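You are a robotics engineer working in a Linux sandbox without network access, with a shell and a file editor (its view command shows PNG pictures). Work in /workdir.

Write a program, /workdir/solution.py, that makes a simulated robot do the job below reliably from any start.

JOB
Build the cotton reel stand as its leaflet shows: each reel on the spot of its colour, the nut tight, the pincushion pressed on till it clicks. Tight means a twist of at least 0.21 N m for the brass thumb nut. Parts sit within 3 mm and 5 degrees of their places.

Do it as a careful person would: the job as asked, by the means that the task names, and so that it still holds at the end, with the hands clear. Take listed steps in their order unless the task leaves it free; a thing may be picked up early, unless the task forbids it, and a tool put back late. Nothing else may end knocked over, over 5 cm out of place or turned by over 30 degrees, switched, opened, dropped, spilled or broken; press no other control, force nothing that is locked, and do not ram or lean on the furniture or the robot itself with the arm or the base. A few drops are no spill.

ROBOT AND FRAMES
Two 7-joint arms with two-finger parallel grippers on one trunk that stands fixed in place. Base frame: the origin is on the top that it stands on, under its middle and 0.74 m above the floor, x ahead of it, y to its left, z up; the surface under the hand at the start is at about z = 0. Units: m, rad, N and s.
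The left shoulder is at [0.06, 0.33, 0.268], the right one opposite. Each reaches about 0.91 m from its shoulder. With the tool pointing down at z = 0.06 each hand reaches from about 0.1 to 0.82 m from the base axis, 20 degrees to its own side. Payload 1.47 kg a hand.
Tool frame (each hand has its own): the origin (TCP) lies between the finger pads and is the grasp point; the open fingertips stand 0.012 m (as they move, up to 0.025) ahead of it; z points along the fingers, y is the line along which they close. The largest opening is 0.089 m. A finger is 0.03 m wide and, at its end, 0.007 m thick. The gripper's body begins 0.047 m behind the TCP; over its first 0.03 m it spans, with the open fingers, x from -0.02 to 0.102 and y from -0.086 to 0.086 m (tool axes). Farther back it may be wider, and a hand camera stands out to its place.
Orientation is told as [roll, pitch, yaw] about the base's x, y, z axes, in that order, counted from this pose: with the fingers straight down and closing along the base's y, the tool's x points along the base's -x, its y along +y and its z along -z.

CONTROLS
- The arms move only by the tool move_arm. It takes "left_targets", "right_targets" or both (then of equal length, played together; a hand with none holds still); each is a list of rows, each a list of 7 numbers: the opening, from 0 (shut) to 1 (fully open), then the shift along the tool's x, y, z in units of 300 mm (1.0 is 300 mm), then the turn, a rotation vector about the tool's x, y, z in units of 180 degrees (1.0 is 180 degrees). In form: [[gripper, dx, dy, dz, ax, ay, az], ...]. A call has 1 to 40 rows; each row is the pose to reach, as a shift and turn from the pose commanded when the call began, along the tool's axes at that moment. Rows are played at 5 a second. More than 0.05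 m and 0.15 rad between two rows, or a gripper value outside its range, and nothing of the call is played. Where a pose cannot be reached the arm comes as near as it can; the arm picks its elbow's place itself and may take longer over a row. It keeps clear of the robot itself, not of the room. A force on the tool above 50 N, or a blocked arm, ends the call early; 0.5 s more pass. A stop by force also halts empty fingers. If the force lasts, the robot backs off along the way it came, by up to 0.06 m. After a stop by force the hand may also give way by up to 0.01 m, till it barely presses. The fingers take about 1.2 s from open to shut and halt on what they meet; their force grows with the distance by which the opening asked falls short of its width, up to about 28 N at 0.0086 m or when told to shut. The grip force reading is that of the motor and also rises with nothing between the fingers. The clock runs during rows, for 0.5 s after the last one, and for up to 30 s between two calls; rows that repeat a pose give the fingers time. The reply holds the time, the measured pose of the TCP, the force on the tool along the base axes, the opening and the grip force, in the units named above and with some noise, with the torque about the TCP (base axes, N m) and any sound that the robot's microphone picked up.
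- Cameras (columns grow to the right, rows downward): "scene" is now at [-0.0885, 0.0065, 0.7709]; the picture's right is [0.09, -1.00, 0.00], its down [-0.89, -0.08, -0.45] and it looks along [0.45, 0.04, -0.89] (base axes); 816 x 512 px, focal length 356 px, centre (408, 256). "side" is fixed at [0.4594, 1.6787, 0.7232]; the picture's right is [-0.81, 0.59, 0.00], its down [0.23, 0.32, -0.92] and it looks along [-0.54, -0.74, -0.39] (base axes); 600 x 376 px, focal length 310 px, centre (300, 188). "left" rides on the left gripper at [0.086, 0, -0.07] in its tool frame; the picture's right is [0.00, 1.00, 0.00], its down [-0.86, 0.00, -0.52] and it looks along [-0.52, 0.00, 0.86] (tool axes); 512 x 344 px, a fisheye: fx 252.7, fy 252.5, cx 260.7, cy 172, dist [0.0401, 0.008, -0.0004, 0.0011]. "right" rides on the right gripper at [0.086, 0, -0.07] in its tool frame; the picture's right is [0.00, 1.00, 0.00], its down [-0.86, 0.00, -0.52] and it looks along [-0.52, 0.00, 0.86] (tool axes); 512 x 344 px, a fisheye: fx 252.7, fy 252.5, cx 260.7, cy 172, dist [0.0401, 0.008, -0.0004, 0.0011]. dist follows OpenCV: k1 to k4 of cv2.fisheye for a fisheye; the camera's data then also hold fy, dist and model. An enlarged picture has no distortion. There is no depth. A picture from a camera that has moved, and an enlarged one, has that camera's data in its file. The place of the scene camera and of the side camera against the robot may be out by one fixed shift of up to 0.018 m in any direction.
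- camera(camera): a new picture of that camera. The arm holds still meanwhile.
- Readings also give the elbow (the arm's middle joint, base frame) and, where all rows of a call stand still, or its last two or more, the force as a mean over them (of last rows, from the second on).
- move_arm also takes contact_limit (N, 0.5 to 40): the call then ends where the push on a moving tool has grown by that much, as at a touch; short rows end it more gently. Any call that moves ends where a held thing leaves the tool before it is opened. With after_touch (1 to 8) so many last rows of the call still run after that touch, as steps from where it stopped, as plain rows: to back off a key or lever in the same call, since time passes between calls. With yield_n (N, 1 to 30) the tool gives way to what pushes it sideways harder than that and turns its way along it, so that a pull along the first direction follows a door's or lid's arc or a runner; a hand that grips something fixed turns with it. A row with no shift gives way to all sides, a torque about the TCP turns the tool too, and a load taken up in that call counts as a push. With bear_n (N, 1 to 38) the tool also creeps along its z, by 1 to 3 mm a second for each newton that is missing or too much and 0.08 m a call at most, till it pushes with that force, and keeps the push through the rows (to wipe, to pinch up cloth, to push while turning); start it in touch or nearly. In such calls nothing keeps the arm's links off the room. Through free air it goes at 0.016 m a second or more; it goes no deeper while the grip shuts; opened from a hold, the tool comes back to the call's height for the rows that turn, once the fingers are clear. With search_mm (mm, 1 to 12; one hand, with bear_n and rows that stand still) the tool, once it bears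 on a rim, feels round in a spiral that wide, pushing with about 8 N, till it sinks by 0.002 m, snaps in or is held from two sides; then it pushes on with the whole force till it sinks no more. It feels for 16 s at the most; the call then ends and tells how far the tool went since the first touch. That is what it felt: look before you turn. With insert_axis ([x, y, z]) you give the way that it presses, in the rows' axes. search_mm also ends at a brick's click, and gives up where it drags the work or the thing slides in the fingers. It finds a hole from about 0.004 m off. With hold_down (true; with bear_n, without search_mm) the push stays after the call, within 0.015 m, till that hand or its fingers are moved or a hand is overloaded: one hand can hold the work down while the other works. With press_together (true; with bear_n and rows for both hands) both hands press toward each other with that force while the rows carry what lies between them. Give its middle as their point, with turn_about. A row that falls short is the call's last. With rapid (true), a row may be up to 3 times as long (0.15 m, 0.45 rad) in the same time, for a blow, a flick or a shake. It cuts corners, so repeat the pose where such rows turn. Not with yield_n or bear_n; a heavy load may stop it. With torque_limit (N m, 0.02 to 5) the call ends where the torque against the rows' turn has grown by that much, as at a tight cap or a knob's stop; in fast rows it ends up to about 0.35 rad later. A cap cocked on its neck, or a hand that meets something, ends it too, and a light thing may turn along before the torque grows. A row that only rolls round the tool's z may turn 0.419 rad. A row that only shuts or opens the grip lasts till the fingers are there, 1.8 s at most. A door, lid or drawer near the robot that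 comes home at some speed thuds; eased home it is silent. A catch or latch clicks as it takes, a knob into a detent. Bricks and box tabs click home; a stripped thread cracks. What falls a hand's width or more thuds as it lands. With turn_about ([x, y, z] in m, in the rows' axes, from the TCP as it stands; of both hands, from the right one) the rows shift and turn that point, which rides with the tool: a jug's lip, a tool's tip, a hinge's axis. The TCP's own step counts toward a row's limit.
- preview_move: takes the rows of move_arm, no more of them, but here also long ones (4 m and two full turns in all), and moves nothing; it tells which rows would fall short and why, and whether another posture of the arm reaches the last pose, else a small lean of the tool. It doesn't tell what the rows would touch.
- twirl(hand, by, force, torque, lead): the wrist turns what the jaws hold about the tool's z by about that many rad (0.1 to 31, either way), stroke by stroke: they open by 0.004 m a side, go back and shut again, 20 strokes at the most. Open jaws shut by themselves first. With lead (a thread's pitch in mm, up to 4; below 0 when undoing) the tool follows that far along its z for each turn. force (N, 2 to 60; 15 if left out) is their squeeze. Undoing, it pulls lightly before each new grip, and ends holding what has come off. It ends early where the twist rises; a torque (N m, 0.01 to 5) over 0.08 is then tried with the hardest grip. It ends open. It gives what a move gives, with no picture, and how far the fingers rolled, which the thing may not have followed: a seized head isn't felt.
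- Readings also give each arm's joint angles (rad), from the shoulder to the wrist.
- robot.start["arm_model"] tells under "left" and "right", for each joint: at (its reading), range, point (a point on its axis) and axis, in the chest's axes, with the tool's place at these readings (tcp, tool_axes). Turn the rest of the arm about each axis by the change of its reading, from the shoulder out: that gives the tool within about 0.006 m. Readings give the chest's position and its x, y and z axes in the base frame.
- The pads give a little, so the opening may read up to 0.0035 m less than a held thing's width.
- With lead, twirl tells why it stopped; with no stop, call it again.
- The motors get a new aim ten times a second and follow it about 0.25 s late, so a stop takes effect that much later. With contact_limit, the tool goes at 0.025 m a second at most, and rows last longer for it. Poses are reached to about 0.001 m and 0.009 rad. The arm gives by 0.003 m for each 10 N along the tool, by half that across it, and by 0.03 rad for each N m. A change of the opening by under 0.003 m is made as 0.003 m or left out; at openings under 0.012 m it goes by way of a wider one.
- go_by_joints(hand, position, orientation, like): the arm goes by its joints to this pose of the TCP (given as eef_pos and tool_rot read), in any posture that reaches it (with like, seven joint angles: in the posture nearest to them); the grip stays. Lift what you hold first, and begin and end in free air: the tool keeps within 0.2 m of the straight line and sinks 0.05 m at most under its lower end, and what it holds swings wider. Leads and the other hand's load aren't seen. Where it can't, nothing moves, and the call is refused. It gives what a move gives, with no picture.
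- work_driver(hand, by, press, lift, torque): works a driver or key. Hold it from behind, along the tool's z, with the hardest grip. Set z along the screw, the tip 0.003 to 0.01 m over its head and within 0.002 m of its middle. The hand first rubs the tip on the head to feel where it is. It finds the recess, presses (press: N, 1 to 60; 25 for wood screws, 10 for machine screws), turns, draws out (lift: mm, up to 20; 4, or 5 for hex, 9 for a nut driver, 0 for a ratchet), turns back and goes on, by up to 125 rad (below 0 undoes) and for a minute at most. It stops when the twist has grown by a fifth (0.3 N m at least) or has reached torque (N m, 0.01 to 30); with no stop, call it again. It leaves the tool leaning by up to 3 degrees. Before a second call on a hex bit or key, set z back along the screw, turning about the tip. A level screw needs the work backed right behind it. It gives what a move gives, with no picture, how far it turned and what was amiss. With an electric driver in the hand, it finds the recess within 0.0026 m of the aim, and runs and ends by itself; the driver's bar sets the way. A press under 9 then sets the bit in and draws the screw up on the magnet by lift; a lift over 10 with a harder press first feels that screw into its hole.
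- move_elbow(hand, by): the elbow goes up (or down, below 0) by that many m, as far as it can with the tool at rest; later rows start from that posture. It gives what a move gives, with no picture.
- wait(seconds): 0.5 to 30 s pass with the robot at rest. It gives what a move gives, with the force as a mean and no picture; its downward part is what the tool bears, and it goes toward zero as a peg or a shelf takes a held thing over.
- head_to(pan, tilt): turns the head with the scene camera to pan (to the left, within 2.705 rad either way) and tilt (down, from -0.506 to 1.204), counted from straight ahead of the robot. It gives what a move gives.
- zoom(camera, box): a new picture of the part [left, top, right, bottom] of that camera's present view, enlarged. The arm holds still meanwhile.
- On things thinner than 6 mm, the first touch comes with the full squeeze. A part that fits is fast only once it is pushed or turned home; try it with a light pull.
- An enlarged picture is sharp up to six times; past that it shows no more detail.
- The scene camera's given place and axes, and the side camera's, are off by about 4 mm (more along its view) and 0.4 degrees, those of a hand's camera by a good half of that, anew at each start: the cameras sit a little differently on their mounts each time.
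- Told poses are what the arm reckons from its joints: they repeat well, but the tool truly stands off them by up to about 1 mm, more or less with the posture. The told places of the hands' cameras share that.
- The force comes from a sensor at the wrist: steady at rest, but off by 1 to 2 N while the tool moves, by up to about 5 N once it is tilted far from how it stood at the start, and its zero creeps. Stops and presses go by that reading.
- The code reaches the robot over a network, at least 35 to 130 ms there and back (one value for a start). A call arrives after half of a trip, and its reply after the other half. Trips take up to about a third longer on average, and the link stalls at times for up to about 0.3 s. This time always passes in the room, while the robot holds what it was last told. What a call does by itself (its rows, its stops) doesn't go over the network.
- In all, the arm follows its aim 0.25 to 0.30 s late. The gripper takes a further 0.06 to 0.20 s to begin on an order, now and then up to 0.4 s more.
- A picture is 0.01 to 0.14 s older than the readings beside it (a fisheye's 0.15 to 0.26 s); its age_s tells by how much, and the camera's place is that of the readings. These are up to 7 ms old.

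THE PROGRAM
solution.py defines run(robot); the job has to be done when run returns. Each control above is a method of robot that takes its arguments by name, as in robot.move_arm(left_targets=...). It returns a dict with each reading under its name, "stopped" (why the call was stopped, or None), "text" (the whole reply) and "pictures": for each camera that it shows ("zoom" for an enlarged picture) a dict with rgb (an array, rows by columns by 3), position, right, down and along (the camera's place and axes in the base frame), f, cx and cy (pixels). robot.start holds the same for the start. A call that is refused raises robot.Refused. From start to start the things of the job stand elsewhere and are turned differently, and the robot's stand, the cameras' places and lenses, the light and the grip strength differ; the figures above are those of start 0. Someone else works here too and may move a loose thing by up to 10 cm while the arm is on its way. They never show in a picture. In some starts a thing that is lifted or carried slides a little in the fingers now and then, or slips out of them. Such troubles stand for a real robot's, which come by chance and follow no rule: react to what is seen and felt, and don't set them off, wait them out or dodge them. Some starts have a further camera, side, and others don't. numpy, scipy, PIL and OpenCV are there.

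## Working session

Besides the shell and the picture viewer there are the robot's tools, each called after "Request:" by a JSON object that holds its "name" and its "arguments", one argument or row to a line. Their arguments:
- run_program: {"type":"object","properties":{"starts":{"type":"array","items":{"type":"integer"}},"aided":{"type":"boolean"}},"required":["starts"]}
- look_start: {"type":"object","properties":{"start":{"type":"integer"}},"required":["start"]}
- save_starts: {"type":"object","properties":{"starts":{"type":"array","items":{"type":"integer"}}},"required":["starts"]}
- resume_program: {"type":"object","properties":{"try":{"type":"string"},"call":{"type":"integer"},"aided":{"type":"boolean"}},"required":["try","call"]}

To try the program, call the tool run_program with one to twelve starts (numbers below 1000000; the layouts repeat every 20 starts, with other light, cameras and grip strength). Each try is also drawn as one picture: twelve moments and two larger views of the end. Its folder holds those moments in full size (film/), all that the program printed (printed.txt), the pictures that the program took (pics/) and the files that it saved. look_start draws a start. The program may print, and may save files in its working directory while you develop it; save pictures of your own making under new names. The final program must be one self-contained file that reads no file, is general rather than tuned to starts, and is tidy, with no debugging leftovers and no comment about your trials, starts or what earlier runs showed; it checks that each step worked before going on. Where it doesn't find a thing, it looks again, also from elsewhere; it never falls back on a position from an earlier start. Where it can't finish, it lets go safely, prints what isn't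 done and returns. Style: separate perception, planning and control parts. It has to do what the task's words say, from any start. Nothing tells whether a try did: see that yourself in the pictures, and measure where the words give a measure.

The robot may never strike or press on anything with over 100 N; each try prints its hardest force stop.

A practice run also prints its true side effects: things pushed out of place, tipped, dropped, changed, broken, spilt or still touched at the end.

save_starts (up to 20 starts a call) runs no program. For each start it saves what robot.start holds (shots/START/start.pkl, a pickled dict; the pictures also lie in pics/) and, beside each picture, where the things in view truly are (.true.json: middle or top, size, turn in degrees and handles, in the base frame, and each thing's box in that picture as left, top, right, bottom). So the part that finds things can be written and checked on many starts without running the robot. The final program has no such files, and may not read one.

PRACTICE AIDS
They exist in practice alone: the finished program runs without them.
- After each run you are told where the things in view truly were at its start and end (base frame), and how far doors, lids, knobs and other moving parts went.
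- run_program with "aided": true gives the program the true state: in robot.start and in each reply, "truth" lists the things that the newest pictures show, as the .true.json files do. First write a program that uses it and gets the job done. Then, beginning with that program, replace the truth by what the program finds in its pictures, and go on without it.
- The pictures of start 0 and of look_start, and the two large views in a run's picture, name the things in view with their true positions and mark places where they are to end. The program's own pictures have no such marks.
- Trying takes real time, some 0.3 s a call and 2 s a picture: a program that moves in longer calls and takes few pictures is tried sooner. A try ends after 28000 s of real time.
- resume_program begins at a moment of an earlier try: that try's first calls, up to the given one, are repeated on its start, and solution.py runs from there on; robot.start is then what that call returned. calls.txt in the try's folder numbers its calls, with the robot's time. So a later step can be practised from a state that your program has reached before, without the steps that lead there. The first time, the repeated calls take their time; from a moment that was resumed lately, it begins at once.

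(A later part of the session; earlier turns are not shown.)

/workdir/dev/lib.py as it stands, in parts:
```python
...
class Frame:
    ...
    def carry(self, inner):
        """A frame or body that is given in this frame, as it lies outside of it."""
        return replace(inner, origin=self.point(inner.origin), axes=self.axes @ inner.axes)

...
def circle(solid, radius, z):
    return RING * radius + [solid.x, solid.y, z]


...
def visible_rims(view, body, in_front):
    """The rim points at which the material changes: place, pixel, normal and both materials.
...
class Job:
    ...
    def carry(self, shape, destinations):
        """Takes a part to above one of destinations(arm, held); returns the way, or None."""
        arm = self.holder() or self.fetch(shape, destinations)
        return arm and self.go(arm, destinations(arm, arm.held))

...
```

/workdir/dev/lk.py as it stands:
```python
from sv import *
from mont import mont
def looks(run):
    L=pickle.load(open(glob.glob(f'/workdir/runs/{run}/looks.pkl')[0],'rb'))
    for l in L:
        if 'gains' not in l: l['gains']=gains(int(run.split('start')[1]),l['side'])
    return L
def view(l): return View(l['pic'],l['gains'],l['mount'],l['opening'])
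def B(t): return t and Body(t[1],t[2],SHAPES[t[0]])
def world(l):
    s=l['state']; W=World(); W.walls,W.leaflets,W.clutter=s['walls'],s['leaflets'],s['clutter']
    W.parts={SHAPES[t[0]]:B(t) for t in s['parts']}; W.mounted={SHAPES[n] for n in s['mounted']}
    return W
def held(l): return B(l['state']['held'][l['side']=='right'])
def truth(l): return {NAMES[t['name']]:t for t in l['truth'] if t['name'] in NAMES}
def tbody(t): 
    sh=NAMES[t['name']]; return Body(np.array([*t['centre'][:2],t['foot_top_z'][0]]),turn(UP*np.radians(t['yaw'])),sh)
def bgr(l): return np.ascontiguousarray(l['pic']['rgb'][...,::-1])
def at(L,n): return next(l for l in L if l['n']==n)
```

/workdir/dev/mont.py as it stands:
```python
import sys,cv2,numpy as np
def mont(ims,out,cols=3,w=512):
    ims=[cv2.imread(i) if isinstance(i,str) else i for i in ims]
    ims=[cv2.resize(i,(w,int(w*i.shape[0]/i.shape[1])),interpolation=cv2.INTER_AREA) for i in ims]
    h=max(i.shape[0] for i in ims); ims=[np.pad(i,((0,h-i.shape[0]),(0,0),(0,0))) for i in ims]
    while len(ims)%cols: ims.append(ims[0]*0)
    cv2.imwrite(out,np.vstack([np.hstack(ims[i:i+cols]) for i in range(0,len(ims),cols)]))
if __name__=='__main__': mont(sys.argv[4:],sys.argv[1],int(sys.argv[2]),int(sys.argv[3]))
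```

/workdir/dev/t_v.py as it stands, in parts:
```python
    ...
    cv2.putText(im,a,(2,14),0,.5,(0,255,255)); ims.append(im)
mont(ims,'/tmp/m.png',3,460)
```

Request:
{"name": "run_program", "arguments": {
  "starts": [60,61,62,63,64]
}}

```text
start 60: the program ran to its end; ended at 954 s after 537 calls; force stops 0; side effects: none; picture: runs/025_start60/film.png
truly, at the start (base frame, m): reel stand base middle [0.328, 0.01, 0.09], turned -90.0 degrees; red cotton reel middle [0.538, 0.308, 0.023], turned 118.0 degrees; orange cotton reel middle [0.239, 0.161, 0.023], turned 82.0 degrees; yellow cotton reel middle [0.178, 0.149, 0.023], turned -92.0 degrees; green cotton reel middle [0.433, 0.262, 0.023], turned -12.0 degrees; blue cotton reel middle [0.399, 0.34, 0.023], turned 106.0 degrees; purple cotton reel middle [0.205, 0.218, 0.023], turned 113.0 degrees; small white cotton reel middle [0.252, -0.148, 0.016], turned 126.0 degrees; small black cotton reel middle [0.317, 0.144, 0.016], turned -45.0 degrees; small pink cotton reel middle [0.308, -0.111, 0.016], turned 3.0 degrees; turned column middle [0.513, 0.236, 0.04], turned 107.0 degrees; upper tier middle [0.135, -0.057, 0.022], turned -126.0 degrees; brass thumb nut middle [0.287, -0.266, 0.007], turned 40.0 degrees; pincushion middle [0.372, -0.303, 0.019], turned 131.0 degrees; reel stand leaflet middle [0.531, -0.035, 0.133], turned -90.0 degrees
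truly, at the end (base frame, m): reel stand base middle [0.328, 0.01, 0.09], turned -90.0 degrees; red cotton reel middle [0.328, -0.053, 0.049], turned -52.0 degrees; orange cotton reel middle [0.382, -0.022, 0.049], turned -82.0 degrees; yellow cotton reel middle [0.383, 0.044, 0.049], turned 98.0 degrees; green cotton reel middle [0.327, 0.075, 0.049], turned 17.0 degrees; blue cotton reel middle [0.273, 0.042, 0.049], turned 162.0 degrees; purple cotton reel middle [0.272, -0.022, 0.049], turned 65.0 degrees; small white cotton reel middle [0.347, -0.023, 0.13], turned 35.0 degrees; small black cotton reel middle [0.347, 0.043, 0.13], turned -54.0 degrees; small pink cotton reel middle [0.292, 0.01, 0.13], turned 94.0 degrees; turned column middle [0.328, 0.01, 0.066], turned 101.0 degrees; upper tier middle [0.328, 0.01, 0.128], turned -90.0 degrees; brass thumb nut middle [0.328, 0.01, 0.157], turned 13.0 degrees; pincushion middle [0.328, 0.01, 0.188], turned 132.0 degrees; red peg middle [0.351, 0.53, 0.065], turned 90.0 degrees; red peg middle [0.351, 0.59, 0.065], turned 90.0 degrees
Trying again: the red reel is not between the fingers.
Trying again: things round the red reel have moved.
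Trying again: the upper tier is still turned.
The stand is built.

start 61: the program ran to its end; ended at 868 s after 455 calls; force stops 0; side effects: none; picture: runs/025_start61/film.png
truly, at the start (base frame, m): reel stand base middle [0.357, -0.184, 0.09], turned -171.0 degrees; red cotton reel middle [0.364, 0.052, 0.023], turned -79.0 degrees; orange cotton reel middle [0.389, 0.156, 0.023], turned 91.0 degrees; yellow cotton reel middle [0.208, 0.103, 0.023], turned -25.0 degrees; green cotton reel middle [0.271, 0.115, 0.023], turned 62.0 degrees; blue cotton reel middle [0.367, 0.24, 0.023], turned -107.0 degrees; purple cotton reel middle [0.192, -0.156, 0.023], turned -129.0 degrees; small white cotton reel middle [0.181, -0.342, 0.016], turned -147.0 degrees; small black cotton reel middle [0.249, -0.316, 0.016], turned 103.0 degrees; small pink cotton reel middle [0.193, -0.226, 0.016], turned -156.0 degrees; turned column middle [0.446, -0.003, 0.04], turned 149.0 degrees; upper tier middle [0.25, -0.464, 0.022], turned 139.0 degrees; brass thumb nut middle [0.238, -0.031, 0.007], turned -116.0 degrees; pincushion middle [0.437, -0.403, 0.019], turned -136.0 degrees; reel stand leaflet middle [0.6, -0.119, 0.133], turned -92.0 degrees; red peg middle [0.458, 0.38, 0.065], turned 90.0 degrees
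truly, at the end (base frame, m): reel stand base middle [0.357, -0.184, 0.09], turned -171.0 degrees; red cotton reel middle [0.293, -0.193, 0.049], turned 178.0 degrees; orange cotton reel middle [0.334, -0.244, 0.049], turned -165.0 degrees; yellow cotton reel middle [0.398, -0.234, 0.049], turned 82.0 degrees; green cotton reel middle [0.419, -0.174, 0.049], turned 23.0 degrees; blue cotton reel middle [0.38, -0.124, 0.049], turned 113.0 degrees; purple cotton reel middle [0.317, -0.134, 0.049], turned -147.0 degrees; small white cotton reel middle [0.328, -0.207, 0.13], turned -85.0 degrees; small black cotton reel middle [0.391, -0.198, 0.13], turned -142.0 degrees; small pink cotton reel middle [0.351, -0.146, 0.13], turned -153.0 degrees; turned column middle [0.357, -0.183, 0.066], turned 162.0 degrees; upper tier middle [0.357, -0.184, 0.128], turned -172.0 degrees; brass thumb nut middle [0.357, -0.184, 0.157], turned -137.0 degrees; pincushion middle [0.357, -0.184, 0.188], turned -137.0 degrees; red peg middle [0.401, 0.44, 0.065], turned 90.0 degrees
The stand is built.

start 62: the program ran to its end; ended at 873 s after 459 calls; force stops 0; side effects: none; picture: runs/025_start62/film.png
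truly, at the start (base frame, m): reel stand base middle [0.353, 0.038, 0.09], turned -91.0 degrees; red cotton reel middle [0.316, 0.269, 0.023], turned 69.0 degrees; orange cotton reel middle [0.543, 0.222, 0.023], turned -153.0 degrees; yellow cotton reel middle [0.153, 0.226, 0.023], turned -102.0 degrees; green cotton reel middle [0.116, 0.099, 0.023], turned 66.0 degrees; blue cotton reel middle [0.151, -0.066, 0.023], turned -100.0 degrees; purple cotton reel middle [0.231, 0.355, 0.023], turned -30.0 degrees; small white cotton reel middle [0.422, -0.283, 0.016], turned -51.0 degrees; small black cotton reel middle [0.225, 0.006, 0.016], turned 49.0 degrees; small pink cotton reel middle [0.089, -0.188, 0.016], turned 158.0 degrees; turned column middle [0.391, 0.24, 0.04], turned -165.0 degrees; upper tier middle [0.277, -0.148, 0.022], turned -53.0 degrees; brass thumb nut middle [0.468, -0.364, 0.007], turned -134.0 degrees; pincushion middle [0.42, -0.193, 0.019], turned -111.0 degrees; reel stand leaflet middle [0.58, -0.032, 0.133], turned -91.0 degrees; red peg middle [0.408, 0.53, 0.065], turned 90.0 degrees
truly, at the end (base frame, m): reel stand base middle [0.353, 0.038, 0.09], turned -91.0 degrees; red cotton reel middle [0.353, -0.026, 0.049], turned -143.0 degrees; orange cotton reel middle [0.408, 0.006, 0.049], turned 173.0 degrees; yellow cotton reel middle [0.409, 0.07, 0.049], turned -38.0 degrees; green cotton reel middle [0.353, 0.103, 0.049], turned -173.0 degrees; blue cotton reel middle [0.298, 0.07, 0.049], turned 167.0 degrees; purple cotton reel middle [0.298, 0.007, 0.049], turned 68.0 degrees; small white cotton reel middle [0.371, 0.004, 0.13], turned -82.0 degrees; small black cotton reel middle [0.372, 0.069, 0.13], turned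 89.0 degrees; small pink cotton reel middle [0.316, 0.037, 0.13], turned -34.0 degrees; turned column middle [0.354, 0.038, 0.066], turned -165.0 degrees; upper tier middle [0.353, 0.038, 0.128], turned -91.0 degrees; brass thumb nut middle [0.353, 0.038, 0.157], turned -169.0 degrees; pincushion middle [0.353, 0.038, 0.188], turned -113.0 degrees; red peg middle [0.351, 0.53, 0.065], turned 90.0 degrees; red peg middle [0.351, 0.59, 0.065], turned 90.0 degrees
The stand is built.

start 63: the program ran to its end; ended at 1112 s after 587 calls; force stops 0; side effects: none; picture: runs/025_start63/film.png
truly, at the start (base frame, m): reel stand base middle [0.375, 0.004, 0.09], turned -89.0 degrees; red cotton reel middle [0.349, 0.241, 0.023], turned -77.0 degrees; orange cotton reel middle [0.345, 0.13, 0.023], turned 90.0 degrees; yellow cotton reel middle [0.132, 0.16, 0.023], turned -129.0 degrees; green cotton reel middle [0.469, 0.305, 0.023], turned -38.0 degrees; blue cotton reel middle [0.511, 0.226, 0.023], turned 155.0 degrees; purple cotton reel middle [0.244, 0.244, 0.023], turned 26.0 degrees; small white cotton reel middle [0.27, -0.332, 0.016], turned 33.0 degrees; small black cotton reel middle [0.498, 0.043, 0.016], turned 72.0 degrees; small pink cotton reel middle [0.199, -0.04, 0.016], turned -37.0 degrees; turned column middle [0.122, 0.233, 0.04], turned -131.0 degrees; upper tier middle [0.3, -0.173, 0.022], turned -101.0 degrees; brass thumb nut middle [0.24, -0.433, 0.007], turned -163.0 degrees; pincushion middle [0.438, -0.383, 0.019], turned -54.0 degrees; reel stand leaflet middle [0.63, -0.069, 0.133], turned -90.0 degrees
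truly, at the end (base frame, m): reel stand base middle [0.356, -0.001, 0.09], turned -96.0 degrees; red cotton reel middle [0.349, -0.064, 0.049], turned 78.0 degrees; orange cotton reel middle [0.407, -0.038, 0.049], turned 177.0 degrees; yellow cotton reel middle [0.414, 0.025, 0.049], turned 53.0 degrees; green cotton reel middle [0.361, 0.063, 0.049], turned -21.0 degrees; blue cotton reel middle [0.303, 0.037, 0.049], turned -144.0 degrees; purple cotton reel middle [0.297, -0.027, 0.049], turned 160.0 degrees; small white cotton reel middle [0.37, -0.036, 0.13], turned 30.0 degrees; small black cotton reel middle [0.378, 0.029, 0.13], turned -18.0 degrees; small pink cotton reel middle [0.318, 0.002, 0.13], turned -12.0 degrees; turned column middle [0.356, -0.001, 0.066], turned -172.0 degrees; upper tier middle [0.356, -0.001, 0.128], turned -96.0 degrees; brass thumb nut middle [0.356, -0.001, 0.157], turned 176.0 degrees; pincushion middle [0.356, -0.001, 0.188], turned -54.0 degrees; red peg middle [0.401, 0.48, 0.065], turned 90.0 degrees; red peg middle [0.401, 0.54, 0.065], turned 90.0 degrees
Trying again: the column does not slide down.
While withdrawing: the left arm fell short.
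Trying again: the stand is not where it was.
Trying again: the orange reel is not between the fingers.
Trying again: things round the orange reel have moved.
Trying again: the right arm was stopped: stopped in row 15 (right hand): the held thing left the tool; the commanded pose is now the measured one.
The stand is built.

start 64: the program ran to its end; ended at 872 s after 449 calls; force stops 0; side effects: none; picture: runs/025_start64/film.png
truly, at the start (base frame, m): reel stand base middle [0.418, -0.125, 0.09], turned 1.0 degrees; red cotton reel middle [0.389, 0.182, 0.023], turned -31.0 degrees; orange cotton reel middle [0.186, 0.035, 0.023], turned 110.0 degrees; yellow cotton reel middle [0.479, 0.04, 0.023], turned 45.0 degrees; green cotton reel middle [0.131, 0.197, 0.023], turned -54.0 degrees; blue cotton reel middle [0.328, 0.015, 0.023], turned -23.0 degrees; purple cotton reel middle [0.262, -0.084, 0.023], turned 34.0 degrees; small white cotton reel middle [0.203, -0.451, 0.016], turned -127.0 degrees; small black cotton reel middle [0.291, -0.301, 0.016], turned -56.0 degrees; small pink cotton reel middle [0.356, -0.307, 0.016], turned -124.0 degrees; turned column middle [0.212, 0.168, 0.04], turned -25.0 degrees; upper tier middle [0.145, -0.087, 0.022], turned -124.0 degrees; brass thumb nut middle [0.228, -0.54, 0.007], turned 167.0 degrees; pincushion middle [0.466, -0.284, 0.019], turned 17.0 degrees; reel stand leaflet middle [0.633, -0.037, 0.133], turned -89.0 degrees
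truly, at the end (base frame, m): reel stand base middle [0.418, -0.125, 0.09], turned 1.0 degrees; red cotton reel middle [0.482, -0.123, 0.049], turned 14.0 degrees; orange cotton reel middle [0.449, -0.068, 0.049], turned 50.0 degrees; yellow cotton reel middle [0.386, -0.069, 0.049], turned 105.0 degrees; green cotton reel middle [0.354, -0.125, 0.049], turned 7.0 degrees; blue cotton reel middle [0.387, -0.179, 0.049], turned 7.0 degrees; purple cotton reel middle [0.45, -0.179, 0.049], turned 92.0 degrees; small white cotton reel middle [0.449, -0.106, 0.13], turned 152.0 degrees; small black cotton reel middle [0.386, -0.105, 0.13], turned 137.0 degrees; small pink cotton reel middle [0.419, -0.161, 0.13], turned 176.0 degrees; turned column middle [0.419, -0.124, 0.066], turned -23.0 degrees; upper tier middle [0.418, -0.124, 0.128], turned 0.0 degrees; brass thumb nut middle [0.418, -0.125, 0.157], turned 137.0 degrees; pincushion middle [0.418, -0.125, 0.188], turned 17.0 degrees; red peg middle [0.401, 0.44, 0.065], turned 90.0 degrees
The stand is built.
```

View /workdir/runs/025_start63/film.png

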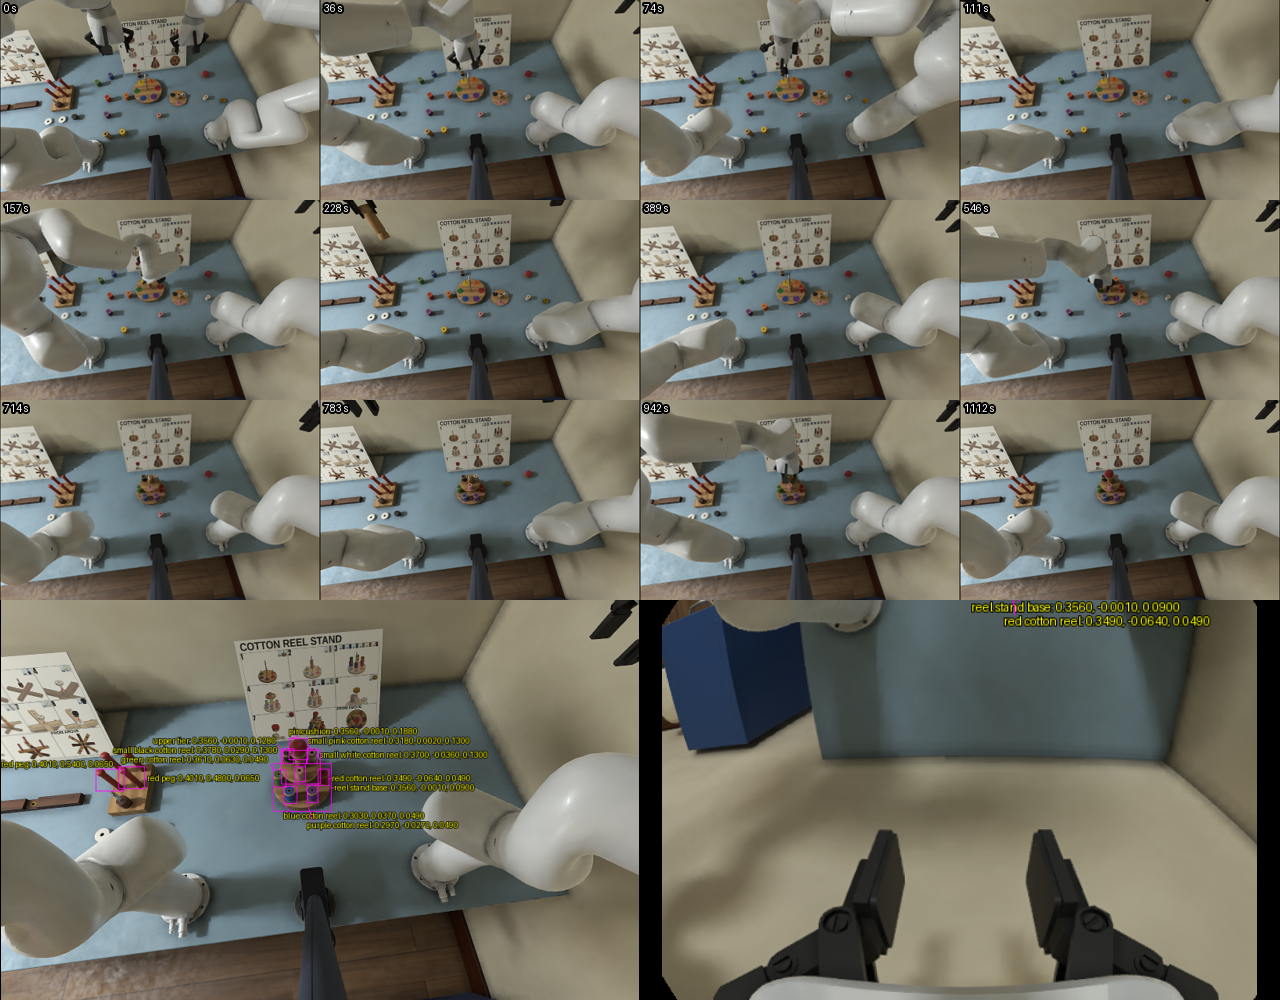

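```bash
cd /workdir; grep -B9 -A3 MISHAP runs/025_start63/trace.txt | cut -c1-330; echo ======; grep -B5 -A4 MISHAP runs/025_start60/trace.txt | cut -c1-200
```

```text
[ 92  148.4]     track base sup 0.99 n 146 d [-0.6, -0.2, 0.0] rot [0.0, 0.0, -0.2]
[ 94  156.8]   * move_arm {'contact_limit': 10.0} [0.3771, 0.0068, 0.1284] F [0.8, 1.0, 1.3] open 0.024 left joints allow a turn about the tool's z of: [5.236, -0.873] | stopped in row 14 (left hand): the force on the tool changed by as much as was asked; the commanded pose now lies on the row's line, as far along as the tool go
[ 95  174.0]   * move_arm {'bear_n': 8, 'search_mm': 3, 'insert_axis': [-0.5249462651725684, -0.001207050297198907, 0.851134514463461]} [0.3722, 0.0042, 0.1277] F [0.9, -0.5, 6.4] open 0.024 left joints allow a turn about the tool's z of: [5.236, -0.873] | the left tool went since the first touch: [-0.0048, -0.0024, -0.0008]
[ 96  175.1]   * move_arm {'contact_limit': 10.0} [0.3722, 0.0046, 0.1278] F [2.7, -1.5, 0.1] open 0.024 left joints allow a turn about the tool's z of: [5.236, -0.873] | stopped in row 2 (left hand): the force on the tool changed by as much as was asked; the commanded pose now lies on the row's line, as far along as the tool go
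[ 97  189.9]   * move_arm {'bear_n': 8, 'search_mm': 3, 'insert_axis': [-0.5345709598436391, -0.008451095085330623, 0.8450813380283043]} [0.3633, 0.0034, 0.1276] F [-1.7, 0.8, 1.4] open 0.024 left joints allow a turn about the tool's z of: [5.236, -0.873] | the left tool went since the first touch: [-0.0089, -0.001, -0.0002]
[ 98  190.9]   * move_arm {'contact_limit': 10.0} [0.3633, 0.0033, 0.1277] F [-1.0, 1.0, 0.9] open 0.024 left joints allow a turn about the tool's z of: [5.236, -0.873] | stopped in row 2 (left hand): the force on the tool changed by as much as was asked; the commanded pose now lies on the row's line, as far along as the tool go
[ 99  195.3]   * move_arm {'bear_n': 8, 'search_mm': 3, 'insert_axis': [-0.5371039212546371, -0.010121950033060934, 0.8434553478995916]} [0.3632, 0.0039, 0.1277] F [-0.1, -0.4, -0.2] open 0.024 left joints allow a turn about the tool's z of: [5.236, -0.873] | the left tool went since the first touch: [-0.0004, 0.0006, 0.0] | sto
[100  196.4]   * move_arm {'contact_limit': 10.0} [0.3632, 0.0039, 0.1277] F [-0.1, 0.8, 0.6] open 0.024 left joints allow a turn about the tool's z of: [5.236, -0.873] | stopped in row 2 (left hand): the force on the tool changed by as much as was asked; the commanded pose now lies on the row's line, as far along as the tool go
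[101  213.6]   * move_arm {'bear_n': 8, 'search_mm': 3, 'insert_axis': [-0.5413147702980216, -0.015133943239865166, 0.8406838188160948]} [0.3585, 0.0006, 0.1269] F [4.2, -4.8, 4.0] open 0.024 left joints allow a turn about the tool's z of: [5.236, -0.873] | the left tool went since the first touch: [-0.0046, -0.0033, -0.0008]
[101  213.6] !! MISHAP the column does not slide down
[102  215.2] !! MISHAP the left arm fell short
[102  215.2] == mount column
[105  217.7]     line_up column sup 0.76 n 84 d [-1.7, -0.0, -0.9] rot [-0.9, 1.6, 0.0]
[105  217.7]     track base sup 0.02 n 161 d [-0.1, -0.5, 0.0] rot [0.0, 0.0, 0.7]
[105  217.7] !! MISHAP the stand is not where it was
[105  217.7] == mount column
[105  217.7] == search ['base']
[132  277.5]     line_up column sup 0.74 n 85 d [0.1, -0.0, -0.1] rot [0.0, -0.0, 0.0]
--
[152  314.5]     measure red reel sup 0.72 n 256 d [0.4, -0.0, -0.0] rot [0.0, 0.0, 0.0]
[154  316.1]     measure red reel sup 0.58 n 226 d [0.5, 0.5, -0.0] rot [0.0, 0.0, 0.0]
[161  327.3]     line_up red reel sup 0.8 n 233 d [-0.4, -0.0, 0.1] rot [-0.1, 0.1, 0.0]
[161  327.3]     track base sup 0.74 n 311 d [0.4, -0.1, 0.0] rot [0.0, 0.0, 0.0]
[166  334.0]     confirm red reel sup 0.86 n 280 d [-0.4, 0.7, 0.2] rot [0.0, 0.0, 0.0]
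[166  334.0]     judge 0.93
[169  342.0] == mount orange reel
[178  355.0] grasp right tilt -0.0 yaw -90 [ 0.3445  0.1304 -0.    ]
[182  360.9]     measure orange r sup 0.03 n 256 d [-3.6, 2.2, -0.0] rot [0.0, 0.0, 0.0]
[182  360.9] !! MISHAP the orange reel is not between the fingers
[189  372.9] == mount orange reel
[195  381.3] grasp left tilt -0.0 yaw -105 [ 0.3447  0.1306 -0.    ]
[196  381.3] !! MISHAP things round the orange reel have moved
[200  390.1] == mount orange reel
[209  403.6] grasp right tilt -0.0 yaw -90 [ 0.2657  0.1572 -0.    ]
[213  409.8]     measure orange r sup 0.98 n 256 d [0.9, 0.1, 0.0] rot [0.0, 0.0, 0.0]
--
[437  737.5]     line_up small pi sup 0.71 n 233 d [-0.6, 0.0, 0.2] rot [0.0, 0.8, 0.0]
[437  737.5]     track upper ti sup 0.86 n 731 d [0.1, -1.0, 0.0] rot [0.0, 0.0, 0.2]
[442  743.4]     confirm small pi sup 0.92 n 281 d [-1.0, 0.2, -0.2] rot [0.0, 0.0, 0.0]
[442  743.4]     judge 0.94
[448  752.7] == mount thumb nut
[451  757.4] grasp right tilt -0.3 yaw -90 [ 0.2398 -0.4335  0.    ]
[455  761.7]     measure thumb nu sup 0.78 n 100 d [0.8, 0.1, 0.2] rot [0.0, 0.0, 0.0]
[457  763.3]     measure thumb nu sup 0.79 n 86 d [1.8, -0.0, 0.6] rot [0.0, 0.0, 0.0]
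[460  768.8]   * move_arm {} [0.3948, -0.1602, 0.2448] F [-0.2, -0.3, -0.4] open 0.0 right joints allow a turn about the tool's z of: [5.236, -1.396] | heard: thud | stopped in row 15 (right hand): the held thing left the tool; the commanded pose is now the measured one
[460  768.8] !! MISHAP the right arm was stopped: stopped in row 15 (right hand): the held thing left the tool; the commanded pose is now the measured one
[463  773.4] == mount thumb nut
[463  773.4] == search ['thumb nut']
[487  805.0] grasp right tilt -0.0 yaw -90 [ 0.3924 -0.2293  0.    ]
======
[ 90  146.2]     confirm column sup 0.63 n 103 d [-0.0, -1.4, 1.4] rot [0.0, 0.0, 0.0]
[ 90  146.2]     judge 0.79
[ 96  155.8] == mount red reel
[102  163.5] grasp left tilt -0.0 yaw 150 [ 0.5381  0.3084 -0.    ]
[106  168.8]     measure red reel sup 0.0 n 255 d [0.0, 0.0, 0.0] rot [0.0, 0.0, 0.0]
[106  168.8] !! MISHAP the red reel is not between the fingers
[110  175.5] == mount red reel
[116  182.8] grasp left tilt -0.0 yaw 150 [ 0.5383  0.3083 -0.    ]
[117  182.8] !! MISHAP things round the red reel have moved
[121  190.5] == mount red reel
[127  199.3] grasp left tilt 0.3 yaw -90 [ 0.4804  0.2281 -0.    ]
[131  205.2]     measure red reel sup 0.81 n 256 d [-0.2, -0.0, 0.1] rot [0.0, 0.0, 0.0]
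[133  206.7]     measure red reel sup 0.78 n 223 d [0.3, 0.3, -0.1] rot [0.0, 0.0, 0.0]
--
[320  501.0]     judge 0.41
[323  504.6]     confirm upper ti sup 0.38 n 182 d [0.2, -0.5, -0.6] rot [0.0, 0.0, -8.6]
[323  504.6]     judge 0.63
[336  521.4]     track base sup 0.81 n 901 d [-0.1, 0.6, 0.0] rot [0.0, 0.0, 0.1]
[343  530.7]     track upper ti sup 0.84 n 238 d [0.1, 0.4, 0.0] rot [0.0, 0.0, -7.8]
[343  530.7] !! MISHAP the upper tier is still turned
[354  546.1]     track base sup 0.82 n 874 d [-0.2, -0.2, 0.0] rot [0.0, 0.0, -0.1]
[361  555.4]     track upper ti sup 0.84 n 240 d [-0.5, -0.3, 0.0] rot [0.0, 0.0, 0.7]
[364  562.2] == mount small white reel
[371  571.3] grasp right tilt -0.0 yaw -150 [ 0.2518 -0.1482  0.    ]
```

```bash
cd /workdir; awk -F'[][]' '{split($2,a," "); if (a[1]>=78 && a[1]<=145) print}' runs/025_start63/trace.txt | cut -c1-200 | grep -v search_mm; grep "^\[ 99" runs/025_start63/trace.txt; echo; awk -F'[][]' '{split($2,a," "); if (a[1]>=290 && a[1]<=325) print}' runs/025_start60/trace.txt | cut -c1-400; grep -h "grasp" runs/02[05]*/trace.txt | awk '{print $(NF-7),$(NF-6)}' | head -0; for r in runs/020* runs/025*; do grep -A8 "== mount column" $r/trace.txt | grep "grasp\|move_arm" | cut -c1-140; done
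```

```text
[ 82  134.3] grasp left tilt -0.6 yaw -105 [0.1211 0.2331 0.    ]
[ 86  140.3]     measure column sup 0.89 n 102 d [0.2, 0.1, 0.1] rot [0.0, 0.0, 0.0]
[ 88  141.9]     measure column sup 0.79 n 84 d [-0.1, -0.9, -0.1] rot [0.0, 0.0, 0.0]
[ 92  148.4]     line_up column sup 0.87 n 81 d [1.4, 0.0, 1.1] rot [2.0, -2.0, 0.0]
[ 92  148.4]     track base sup 0.99 n 146 d [-0.6, -0.2, 0.0] rot [0.0, 0.0, -0.2]
[ 94  156.8]   * move_arm {'contact_limit': 10.0} [0.3771, 0.0068, 0.1284] F [0.8, 1.0, 1.3] open 0.024 left joints allow a turn about the tool's z of: [5.236, -0.873] | stopped in row 14 (left hand):
[ 96  175.1]   * move_arm {'contact_limit': 10.0} [0.3722, 0.0046, 0.1278] F [2.7, -1.5, 0.1] open 0.024 left joints allow a turn about the tool's z of: [5.236, -0.873] | stopped in row 2 (left hand):
[ 98  190.9]   * move_arm {'contact_limit': 10.0} [0.3633, 0.0033, 0.1277] F [-1.0, 1.0, 0.9] open 0.024 left joints allow a turn about the tool's z of: [5.236, -0.873] | stopped in row 2 (left hand):
[100  196.4]   * move_arm {'contact_limit': 10.0} [0.3632, 0.0039, 0.1277] F [-0.1, 0.8, 0.6] open 0.024 left joints allow a turn about the tool's z of: [5.236, -0.873] | stopped in row 2 (left hand):
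[101  213.6] !! MISHAP the column does not slide down
[102  215.2] !! MISHAP the left arm fell short
[102  215.2] == mount column
[105  217.7]     line_up column sup 0.76 n 84 d [-1.7, -0.0, -0.9] rot [-0.9, 1.6, 0.0]
[105  217.7]     track base sup 0.02 n 161 d [-0.1, -0.5, 0.0] rot [0.0, 0.0, 0.7]
[105  217.7] !! MISHAP the stand is not where it was
[105  217.7] == mount column
[105  217.7] == search ['base']
[132  277.5]     line_up column sup 0.74 n 85 d [0.1, -0.0, -0.1] rot [0.0, -0.0, 0.0]
[132  277.5]     track base sup 1.0 n 145 d [-0.3, -0.4, 0.0] rot [0.0, 0.0, -0.1]
[139  292.4]     confirm column sup 0.66 n 103 d [0.0, -0.9, -0.1] rot [0.0, 0.0, 0.0]
[139  292.4]     judge 0.84
[142  300.1] == mount red reel
[ 99  195.3]   * move_arm {'bear_n': 8, 'search_mm': 3, 'insert_axis': [-0.5371039212546371, -0.010121950033060934, 0.8434553478995916]} [0.3632, 0.0039, 0.1277] F [-0.1, -0.4, -0.2] open 0.024 left joints allow a turn about the tool's z of: [5.236, -0.873] | the left tool went since the first touch: [-0.0004, 0.0006, 0.0] | stopped in row 3 (left hand): it sank and bears again, or is held from two sides; the commanded pose is now the measured one

[291  450.4]     confirm purple r sup 0.86 n 288 d [-0.2, 0.1, -0.1] rot [0.0, 0.0, 0.0]
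[291  450.4]     judge 0.93
[294  457.9] == mount upper tier
[303  472.7] grasp right tilt -0.0 yaw -120 [ 0.1354 -0.0579  0.    ]
[307  478.0]     measure upper ti sup 0.83 n 185 d [0.2, -0.0, -0.0] rot [0.0, 0.0, 0.4]
[309  479.5]     measure upper ti sup 0.87 n 183 d [-0.0, 0.2, -0.0] rot [0.0, 0.0, 0.1]
[313  484.7]     line_up upper ti sup 0.99 n 181 d [-0.3, -0.0, 0.5] rot [0.0, 0.0, -0.0]
[313  484.7]     track base sup 0.73 n 999 d [0.5, -0.2, 0.0] rot [0.0, 0.0, -0.0]
[315  487.7]   * move_arm {'contact_limit': 10.0} [0.3283, 0.0122, 0.2273] F [0.2, 0.1, -0.7] open 0.0235 right joints allow a turn about the tool's z of: [3.84, -2.269] | stopped in row 2 (right hand): the force on the tool changed by as much as was asked; the commanded pose now lies on the row's line, as far along as the tool got
[316  497.5]   * move_arm {'bear_n': 8, 'search_mm': 3, 'insert_axis': [0.00018560535633494626, 0.0006667794267430728, 0.9999997604778952]} [0.3281, 0.0119, 0.1538] F [0.1, -0.2, 0.2] open 0.022 right joints allow a turn about the tool's z of: [3.665, -2.269] | the right tool went since the first touch: [0.0001, 0.0007, -0.0386] | stopped in row 3 (right hand): it sank and bears again, or is held 
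[320  501.0]     confirm upper ti sup 0.34 n 247 d [0.6, -0.1, -0.0] rot [0.0, 0.0, 4.8]
[320  501.0]     judge 0.41
[323  504.6]     confirm upper ti sup 0.38 n 182 d [0.2, -0.5, -0.6] rot [0.0, 0.0, -8.6]
[323  504.6]     judge 0.63
[ 72  135.5] grasp left tilt -0.0 yaw -90 [0.5145 0.2345 0.    ]
[ 87  157.9]   * move_arm {'contact_limit': 10.0} [0.3287, 0.0095, 0.2263] F [0.0, 0.0, 0.1] open 0.024 left joints allow a turn about the t
[ 88  170.6]   * move_arm {'bear_n': 8, 'search_mm': 3, 'insert_axis': [0.0008878129169128803, -0.0023227029928975193, 0.9999969084147368]} 
[ 64  118.0] grasp right tilt -0.0 yaw 180 [0.4465 0.0031 0.    ]
[ 76  136.6]   * move_arm {'contact_limit': 10.0} [0.2861, -0.3183, 0.2619] F [0.0, -0.4, 0.6] open 0.0259 right joints allow a turn about t
[ 77  144.1]   * move_arm {'bear_n': 8, 'search_mm': 3, 'insert_axis': [-0.008687299545347691, 0.003455585994340045, 0.9999562939209119]} [0
[ 78  145.3]   * move_arm {'contact_limit': 10.0} [0.2897, -0.3182, 0.2259] F [-0.6, -0.4, -0.3] open 0.0259 right joints allow a turn about
[ 83  159.8] grasp left tilt -0.0 yaw -120 [0.48   0.2307 0.    ]
[ 77  146.0] grasp left tilt -0.6 yaw -105 [0.1219 0.2329 0.    ]
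[ 73  136.0] grasp left tilt -0.0 yaw -120 [0.4856 0.2393 0.    ]
[ 88  155.9]   * move_arm {'contact_limit': 10.0} [0.3367, -0.0234, 0.2605] F [-0.1, -0.1, 0.1] open 0.0256 left joints allow a turn about t
[ 89  173.2]   * move_arm {'bear_n': 8, 'search_mm': 3, 'insert_axis': [-0.0106703195121845, -0.0005166284907040231, 0.9999429370601658]} [0
[ 70  117.9] grasp left tilt -0.3 yaw 75 [0.5134 0.2372 0.    ]
[ 55  104.4] grasp right tilt -0.0 yaw -90 [ 0.445  -0.0032  0.    ]
[ 77  120.7] grasp left tilt -0.0 yaw -120 [0.3927 0.239  0.    ]
[ 92  140.4]   * move_arm {'contact_limit': 10.0} [0.3535, 0.037, 0.2266] F [-0.6, 0.1, -0.2] open 0.026 left joints allow a turn about the 
[ 93  153.0]   * move_arm {'bear_n': 8, 'search_mm': 3, 'insert_axis': [0.0002218792053805005, -0.00037178987861525046, 0.9999999062709478]}
[ 82  134.3] grasp left tilt -0.6 yaw -105 [0.1211 0.2331 0.    ]
[ 94  156.8]   * move_arm {'contact_limit': 10.0} [0.3771, 0.0068, 0.1284] F [0.8, 1.0, 1.3] open 0.024 left joints allow a turn about the t
[ 95  174.0]   * move_arm {'bear_n': 8, 'search_mm': 3, 'insert_axis': [-0.5249462651725684, -0.001207050297198907, 0.851134514463461]} [0.3
[ 96  175.1]   * move_arm {'contact_limit': 10.0} [0.3722, 0.0046, 0.1278] F [2.7, -1.5, 0.1] open 0.024 left joints allow a turn about the 
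[148  308.1] grasp left tilt -0.0 yaw 90 [ 0.3478  0.2418 -0.    ]
[ 58  107.1] grasp right tilt -0.0 yaw 105 [0.2119 0.1692 0.    ]
```

```bash
cd /workdir/dev; cat > t_i.py <<'E'
from lk import *
import sys
ims=[]
for a in sys.argv[1:]:
    run,n=a.split(':'); l=at(looks(run),int(n)); im=bgr(l).copy(); v=view(l); h=held(l)
    if h:
        for u in visible_rims(v,v.tool.carry(h),())[1]: cv2.circle(im,tuple(np.int32(u*16)),16,(0,255,0),-1,shift=4)
    cv2.putText(im,a+' '+l['tag'],(2,14),0,.5,(0,255,255)); ims.append(im)
mont(ims,'/tmp/m.png',3,460)
E
python3 - <<'E'
from lk import *
print([(l['n'],l['tag']) for l in looks('025_start63') if 75<l['n']<145]); print([(l['n'],l['tag']) for l in looks('025_start60') if 290<l['n']<345])
E
```

```text
[(83, 'grasp'), (86, 'measure_between_fingers'), (88, 'measure_between_fingers'), (92, 'line_up'), (105, 'line_up'), (132, 'line_up'), (139, 'inspect')]
[(291, 'inspect'), (304, 'grasp'), (307, 'measure_between_fingers'), (309, 'measure_between_fingers'), (313, 'line_up'), (320, 'inspect'), (323, 'inspect'), (336, 'stand_over'), (343, 'square_tier')]
```

```bash
cd /workdir/dev; python3 t_i.py 025_start63:88 025_start63:92 025_start63:105 025_start63:132 025_start63:139 025_start60:313 025_start60:320 025_start60:323 025_start60:343; cd ..; for r in runs/020* runs/025*; do echo $r; grep "contact_limit': 10\|search_mm" $r/trace.txt | sed -E "s/'insert_axis': \[[^]]*\]//; s/(left|right) joints allow[^|]*\|//; s/; the commanded.*//; s/the force on the tool.*//" | cut -c1-250; done
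```

```text
runs/020_start0
[ 87  157.9]   * move_arm {'contact_limit': 10.0} [0.3287, 0.0095, 0.2263] F [0.0, 0.0, 0.1] open 0.024  stopped in row 5 (left hand): 
[ 88  170.6]   * move_arm {'bear_n': 8, 'search_mm': 3, } [0.3284, 0.0098, 0.1464] F [-2.6, 2.8, 0.5] open 0.024 left joints allow a turn about the tool's z of: [5.411, -0.524]
runs/020_start10
[ 76  136.6]   * move_arm {'contact_limit': 10.0} [0.2861, -0.3183, 0.2619] F [0.0, -0.4, 0.6] open 0.0259  stopped in row 2 (right hand): 
[ 77  144.1]   * move_arm {'bear_n': 8, 'search_mm': 3, } [0.289, -0.3183, 0.2263] F [-1.3, -0.5, 1.0] open 0.0259  the right tool went since the first touch: [0.0027, 0.0, -0.0356] | stopped in row 3 (right hand): it sank and bears again, or is held
[ 78  145.3]   * move_arm {'contact_limit': 10.0} [0.2897, -0.3182, 0.2259] F [-0.6, -0.4, -0.3] open 0.0259  stopped in row 1 (right hand): 
[ 79  155.4]   * move_arm {'bear_n': 8, 'search_mm': 3, } [0.2882, -0.3182, 0.1459] F [-0.1, 0.0, -0.4] open 0.0259  the right tool went since the first touch: [-0.0018, 0.0001, -0.0799]
runs/020_start11
[409  622.5]   * move_arm {'contact_limit': 10.0} [0.4033, -0.0475, 0.2116] F [2.0, 0.8, 1.2] open 0.0276  stopped in row 3 (right hand): 
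[410  625.8]   * move_arm {'bear_n': 8, 'search_mm': 3, } [0.4024, -0.0474, 0.2016] F [2.0, 0.2, 1.7] open 0.0276  the right tool went since the first touch: [-0.0003, 0.0006, -0.0098] | stopped in row 3 (right hand): it sank and bears again, or is h
[411  626.9]   * move_arm {'contact_limit': 10.0} [0.4026, -0.0474, 0.2011] F [2.4, 0.0, 0.5] open 0.0276  stopped in row 1 (right hand): 
[412  638.0]   * move_arm {'bear_n': 8, 'search_mm': 3, } [0.4026, -0.049, 0.1948] F [2.4, -0.4, 0.9] open 0.0276  the right tool went since the first touch: [0.0002, -0.0018, -0.0062] | stopped in row 3 (right hand): it sank and bears again, or is h
runs/020_start3
runs/020_start8
[ 88  155.9]   * move_arm {'contact_limit': 10.0} [0.3367, -0.0234, 0.2605] F [-0.1, -0.1, 0.1] open 0.0256  stopped in row 2 (left hand): 
[ 89  173.2]   * move_arm {'bear_n': 8, 'search_mm': 3, } [0.336, -0.021, 0.1813] F [0.3, 0.4, -0.1] open 0.0252  the left tool went since the first touch: [-0.0012, 0.0014, -0.0447]
runs/025_start60
[315  487.7]   * move_arm {'contact_limit': 10.0} [0.3283, 0.0122, 0.2273] F [0.2, 0.1, -0.7] open 0.0235  stopped in row 2 (right hand): 
[316  497.5]   * move_arm {'bear_n': 8, 'search_mm': 3, } [0.3281, 0.0119, 0.1538] F [0.1, -0.2, 0.2] open 0.022  the right tool went since the first touch: [0.0001, 0.0007, -0.0386] | stopped in row 3 (right hand): it sank and bears again, or is hel
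runs/025_start61
[433  830.9]   * move_arm {'contact_limit': 10.0} [0.356, -0.1839, 0.2073] F [0.4, -0.2, -0.6] open 0.0473  stopped in row 2 (right hand): 
[434  838.0]   * move_arm {'bear_n': 8, 'search_mm': 3, } [0.3567, -0.1846, 0.1982] F [-0.1, 2.2, 0.2] open 0.0473  the right tool went since the first touch: [0.0001, -0.0007, 0.0] | stopped in row 3 (right hand): it sank and bears again, or is held
runs/025_start62
[ 92  140.4]   * move_arm {'contact_limit': 10.0} [0.3535, 0.037, 0.2266] F [-0.6, 0.1, -0.2] open 0.026  stopped in row 5 (left hand): 
[ 93  153.0]   * move_arm {'bear_n': 8, 'search_mm': 3, } [0.353, 0.0373, 0.1468] F [-0.3, 0.2, 0.0] open 0.026 left joints allow a turn about the tool's z of: [4.887, -1.222]
[389  603.5]   * move_arm {'contact_limit': 10.0} [0.3537, 0.037, 0.2048] F [0.0, -0.5, -0.4] open 0.0299  stopped in row 2 (right hand): 
[390  611.9]   * move_arm {'bear_n': 8, 'search_mm': 3, } [0.3535, 0.0383, 0.1826] F [2.1, 3.1, -1.0] open 0.0299  the right tool went since the first touch: [-0.0001, -0.0001, -0.0008] | stopped in row 3 (right hand): it sank and bears again, or is 
runs/025_start63
[ 94  156.8]   * move_arm {'contact_limit': 10.0} [0.3771, 0.0068, 0.1284] F [0.8, 1.0, 1.3] open 0.024  stopped in row 14 (left hand): 
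[ 95  174.0]   * move_arm {'bear_n': 8, 'search_mm': 3, } [0.3722, 0.0042, 0.1277] F [0.9, -0.5, 6.4] open 0.024  the left tool went since the first touch: [-0.0048, -0.0024, -0.0008]
[ 96  175.1]   * move_arm {'contact_limit': 10.0} [0.3722, 0.0046, 0.1278] F [2.7, -1.5, 0.1] open 0.024  stopped in row 2 (left hand): 
[ 97  189.9]   * move_arm {'bear_n': 8, 'search_mm': 3, } [0.3633, 0.0034, 0.1276] F [-1.7, 0.8, 1.4] open 0.024  the left tool went since the first touch: [-0.0089, -0.001, -0.0002]
[ 98  190.9]   * move_arm {'contact_limit': 10.0} [0.3633, 0.0033, 0.1277] F [-1.0, 1.0, 0.9] open 0.024  stopped in row 2 (left hand): 
[ 99  195.3]   * move_arm {'bear_n': 8, 'search_mm': 3, } [0.3632, 0.0039, 0.1277] F [-0.1, -0.4, -0.2] open 0.024  the left tool went since the first touch: [-0.0004, 0.0006, 0.0] | stopped in row 3 (left hand): it sank and bears again, or is held f
[100  196.4]   * move_arm {'contact_limit': 10.0} [0.3632, 0.0039, 0.1277] F [-0.1, 0.8, 0.6] open 0.024  stopped in row 2 (left hand): 
[101  213.6]   * move_arm {'bear_n': 8, 'search_mm': 3, } [0.3585, 0.0006, 0.1269] F [4.2, -4.8, 4.0] open 0.024  the left tool went since the first touch: [-0.0046, -0.0033, -0.0008]
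[359  621.1]   * move_arm {'contact_limit': 10.0} [0.3563, 0.0021, 0.2283] F [-0.3, -0.5, -0.7] open 0.024  stopped in row 2 (right hand): 
[360  628.6]   * move_arm {'bear_n': 8, 'search_mm': 3, } [0.3564, 0.0003, 0.1549] F [-0.2, -0.6, 0.2] open 0.024  the right tool went since the first touch: [-0.0002, -0.0011, -0.0514] | stopped in row 3 (right hand): it sank and bears again, or is 
[499  820.5]   * move_arm {'contact_limit': 10.0} [0.3562, 0.0014, 0.2046] F [-0.8, -1.0, 0.3] open 0.0275  stopped in row 3 (right hand): 
[500  823.9]   * move_arm {'bear_n': 8, 'search_mm': 3, } [0.3553, 0.0006, 0.1835] F [0.2, -0.3, 0.3] open 0.0275  the right tool went since the first touch: [-0.0007, -0.0008, -0.0211] | stopped in row 3 (right hand): it sank and bears again, or is 
runs/025_start64
[283  462.3]   * move_arm {'contact_limit': 10.0} [0.4176, -0.124, 0.1933] F [-0.2, -0.8, 0.2] open 0.0239  stopped in row 5 (right hand): 
[284  470.3]   * move_arm {'bear_n': 8, 'search_mm': 3, } [0.4175, -0.1242, 0.1546] F [-0.3, -0.4, 0.3] open 0.0239  the right tool went since the first touch: [-0.0002, -0.0006, -0.0384] | stopped in row 3 (right hand): it sank and bears again, or i
[427  834.7]   * move_arm {'contact_limit': 10.0} [0.418, -0.1234, 0.2063] F [-1.4, -1.4, -0.7] open 0.0472  stopped in row 2 (right hand): 
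[428  841.7]   * move_arm {'bear_n': 8, 'search_mm': 3, } [0.4175, -0.125, 0.1986] F [0.5, 0.9, -1.0] open 0.0472  the right tool went since the first touch: [-0.0009, -0.0015, 0.0005] | stopped in row 3 (right hand): it sank and bears again, or is h
```

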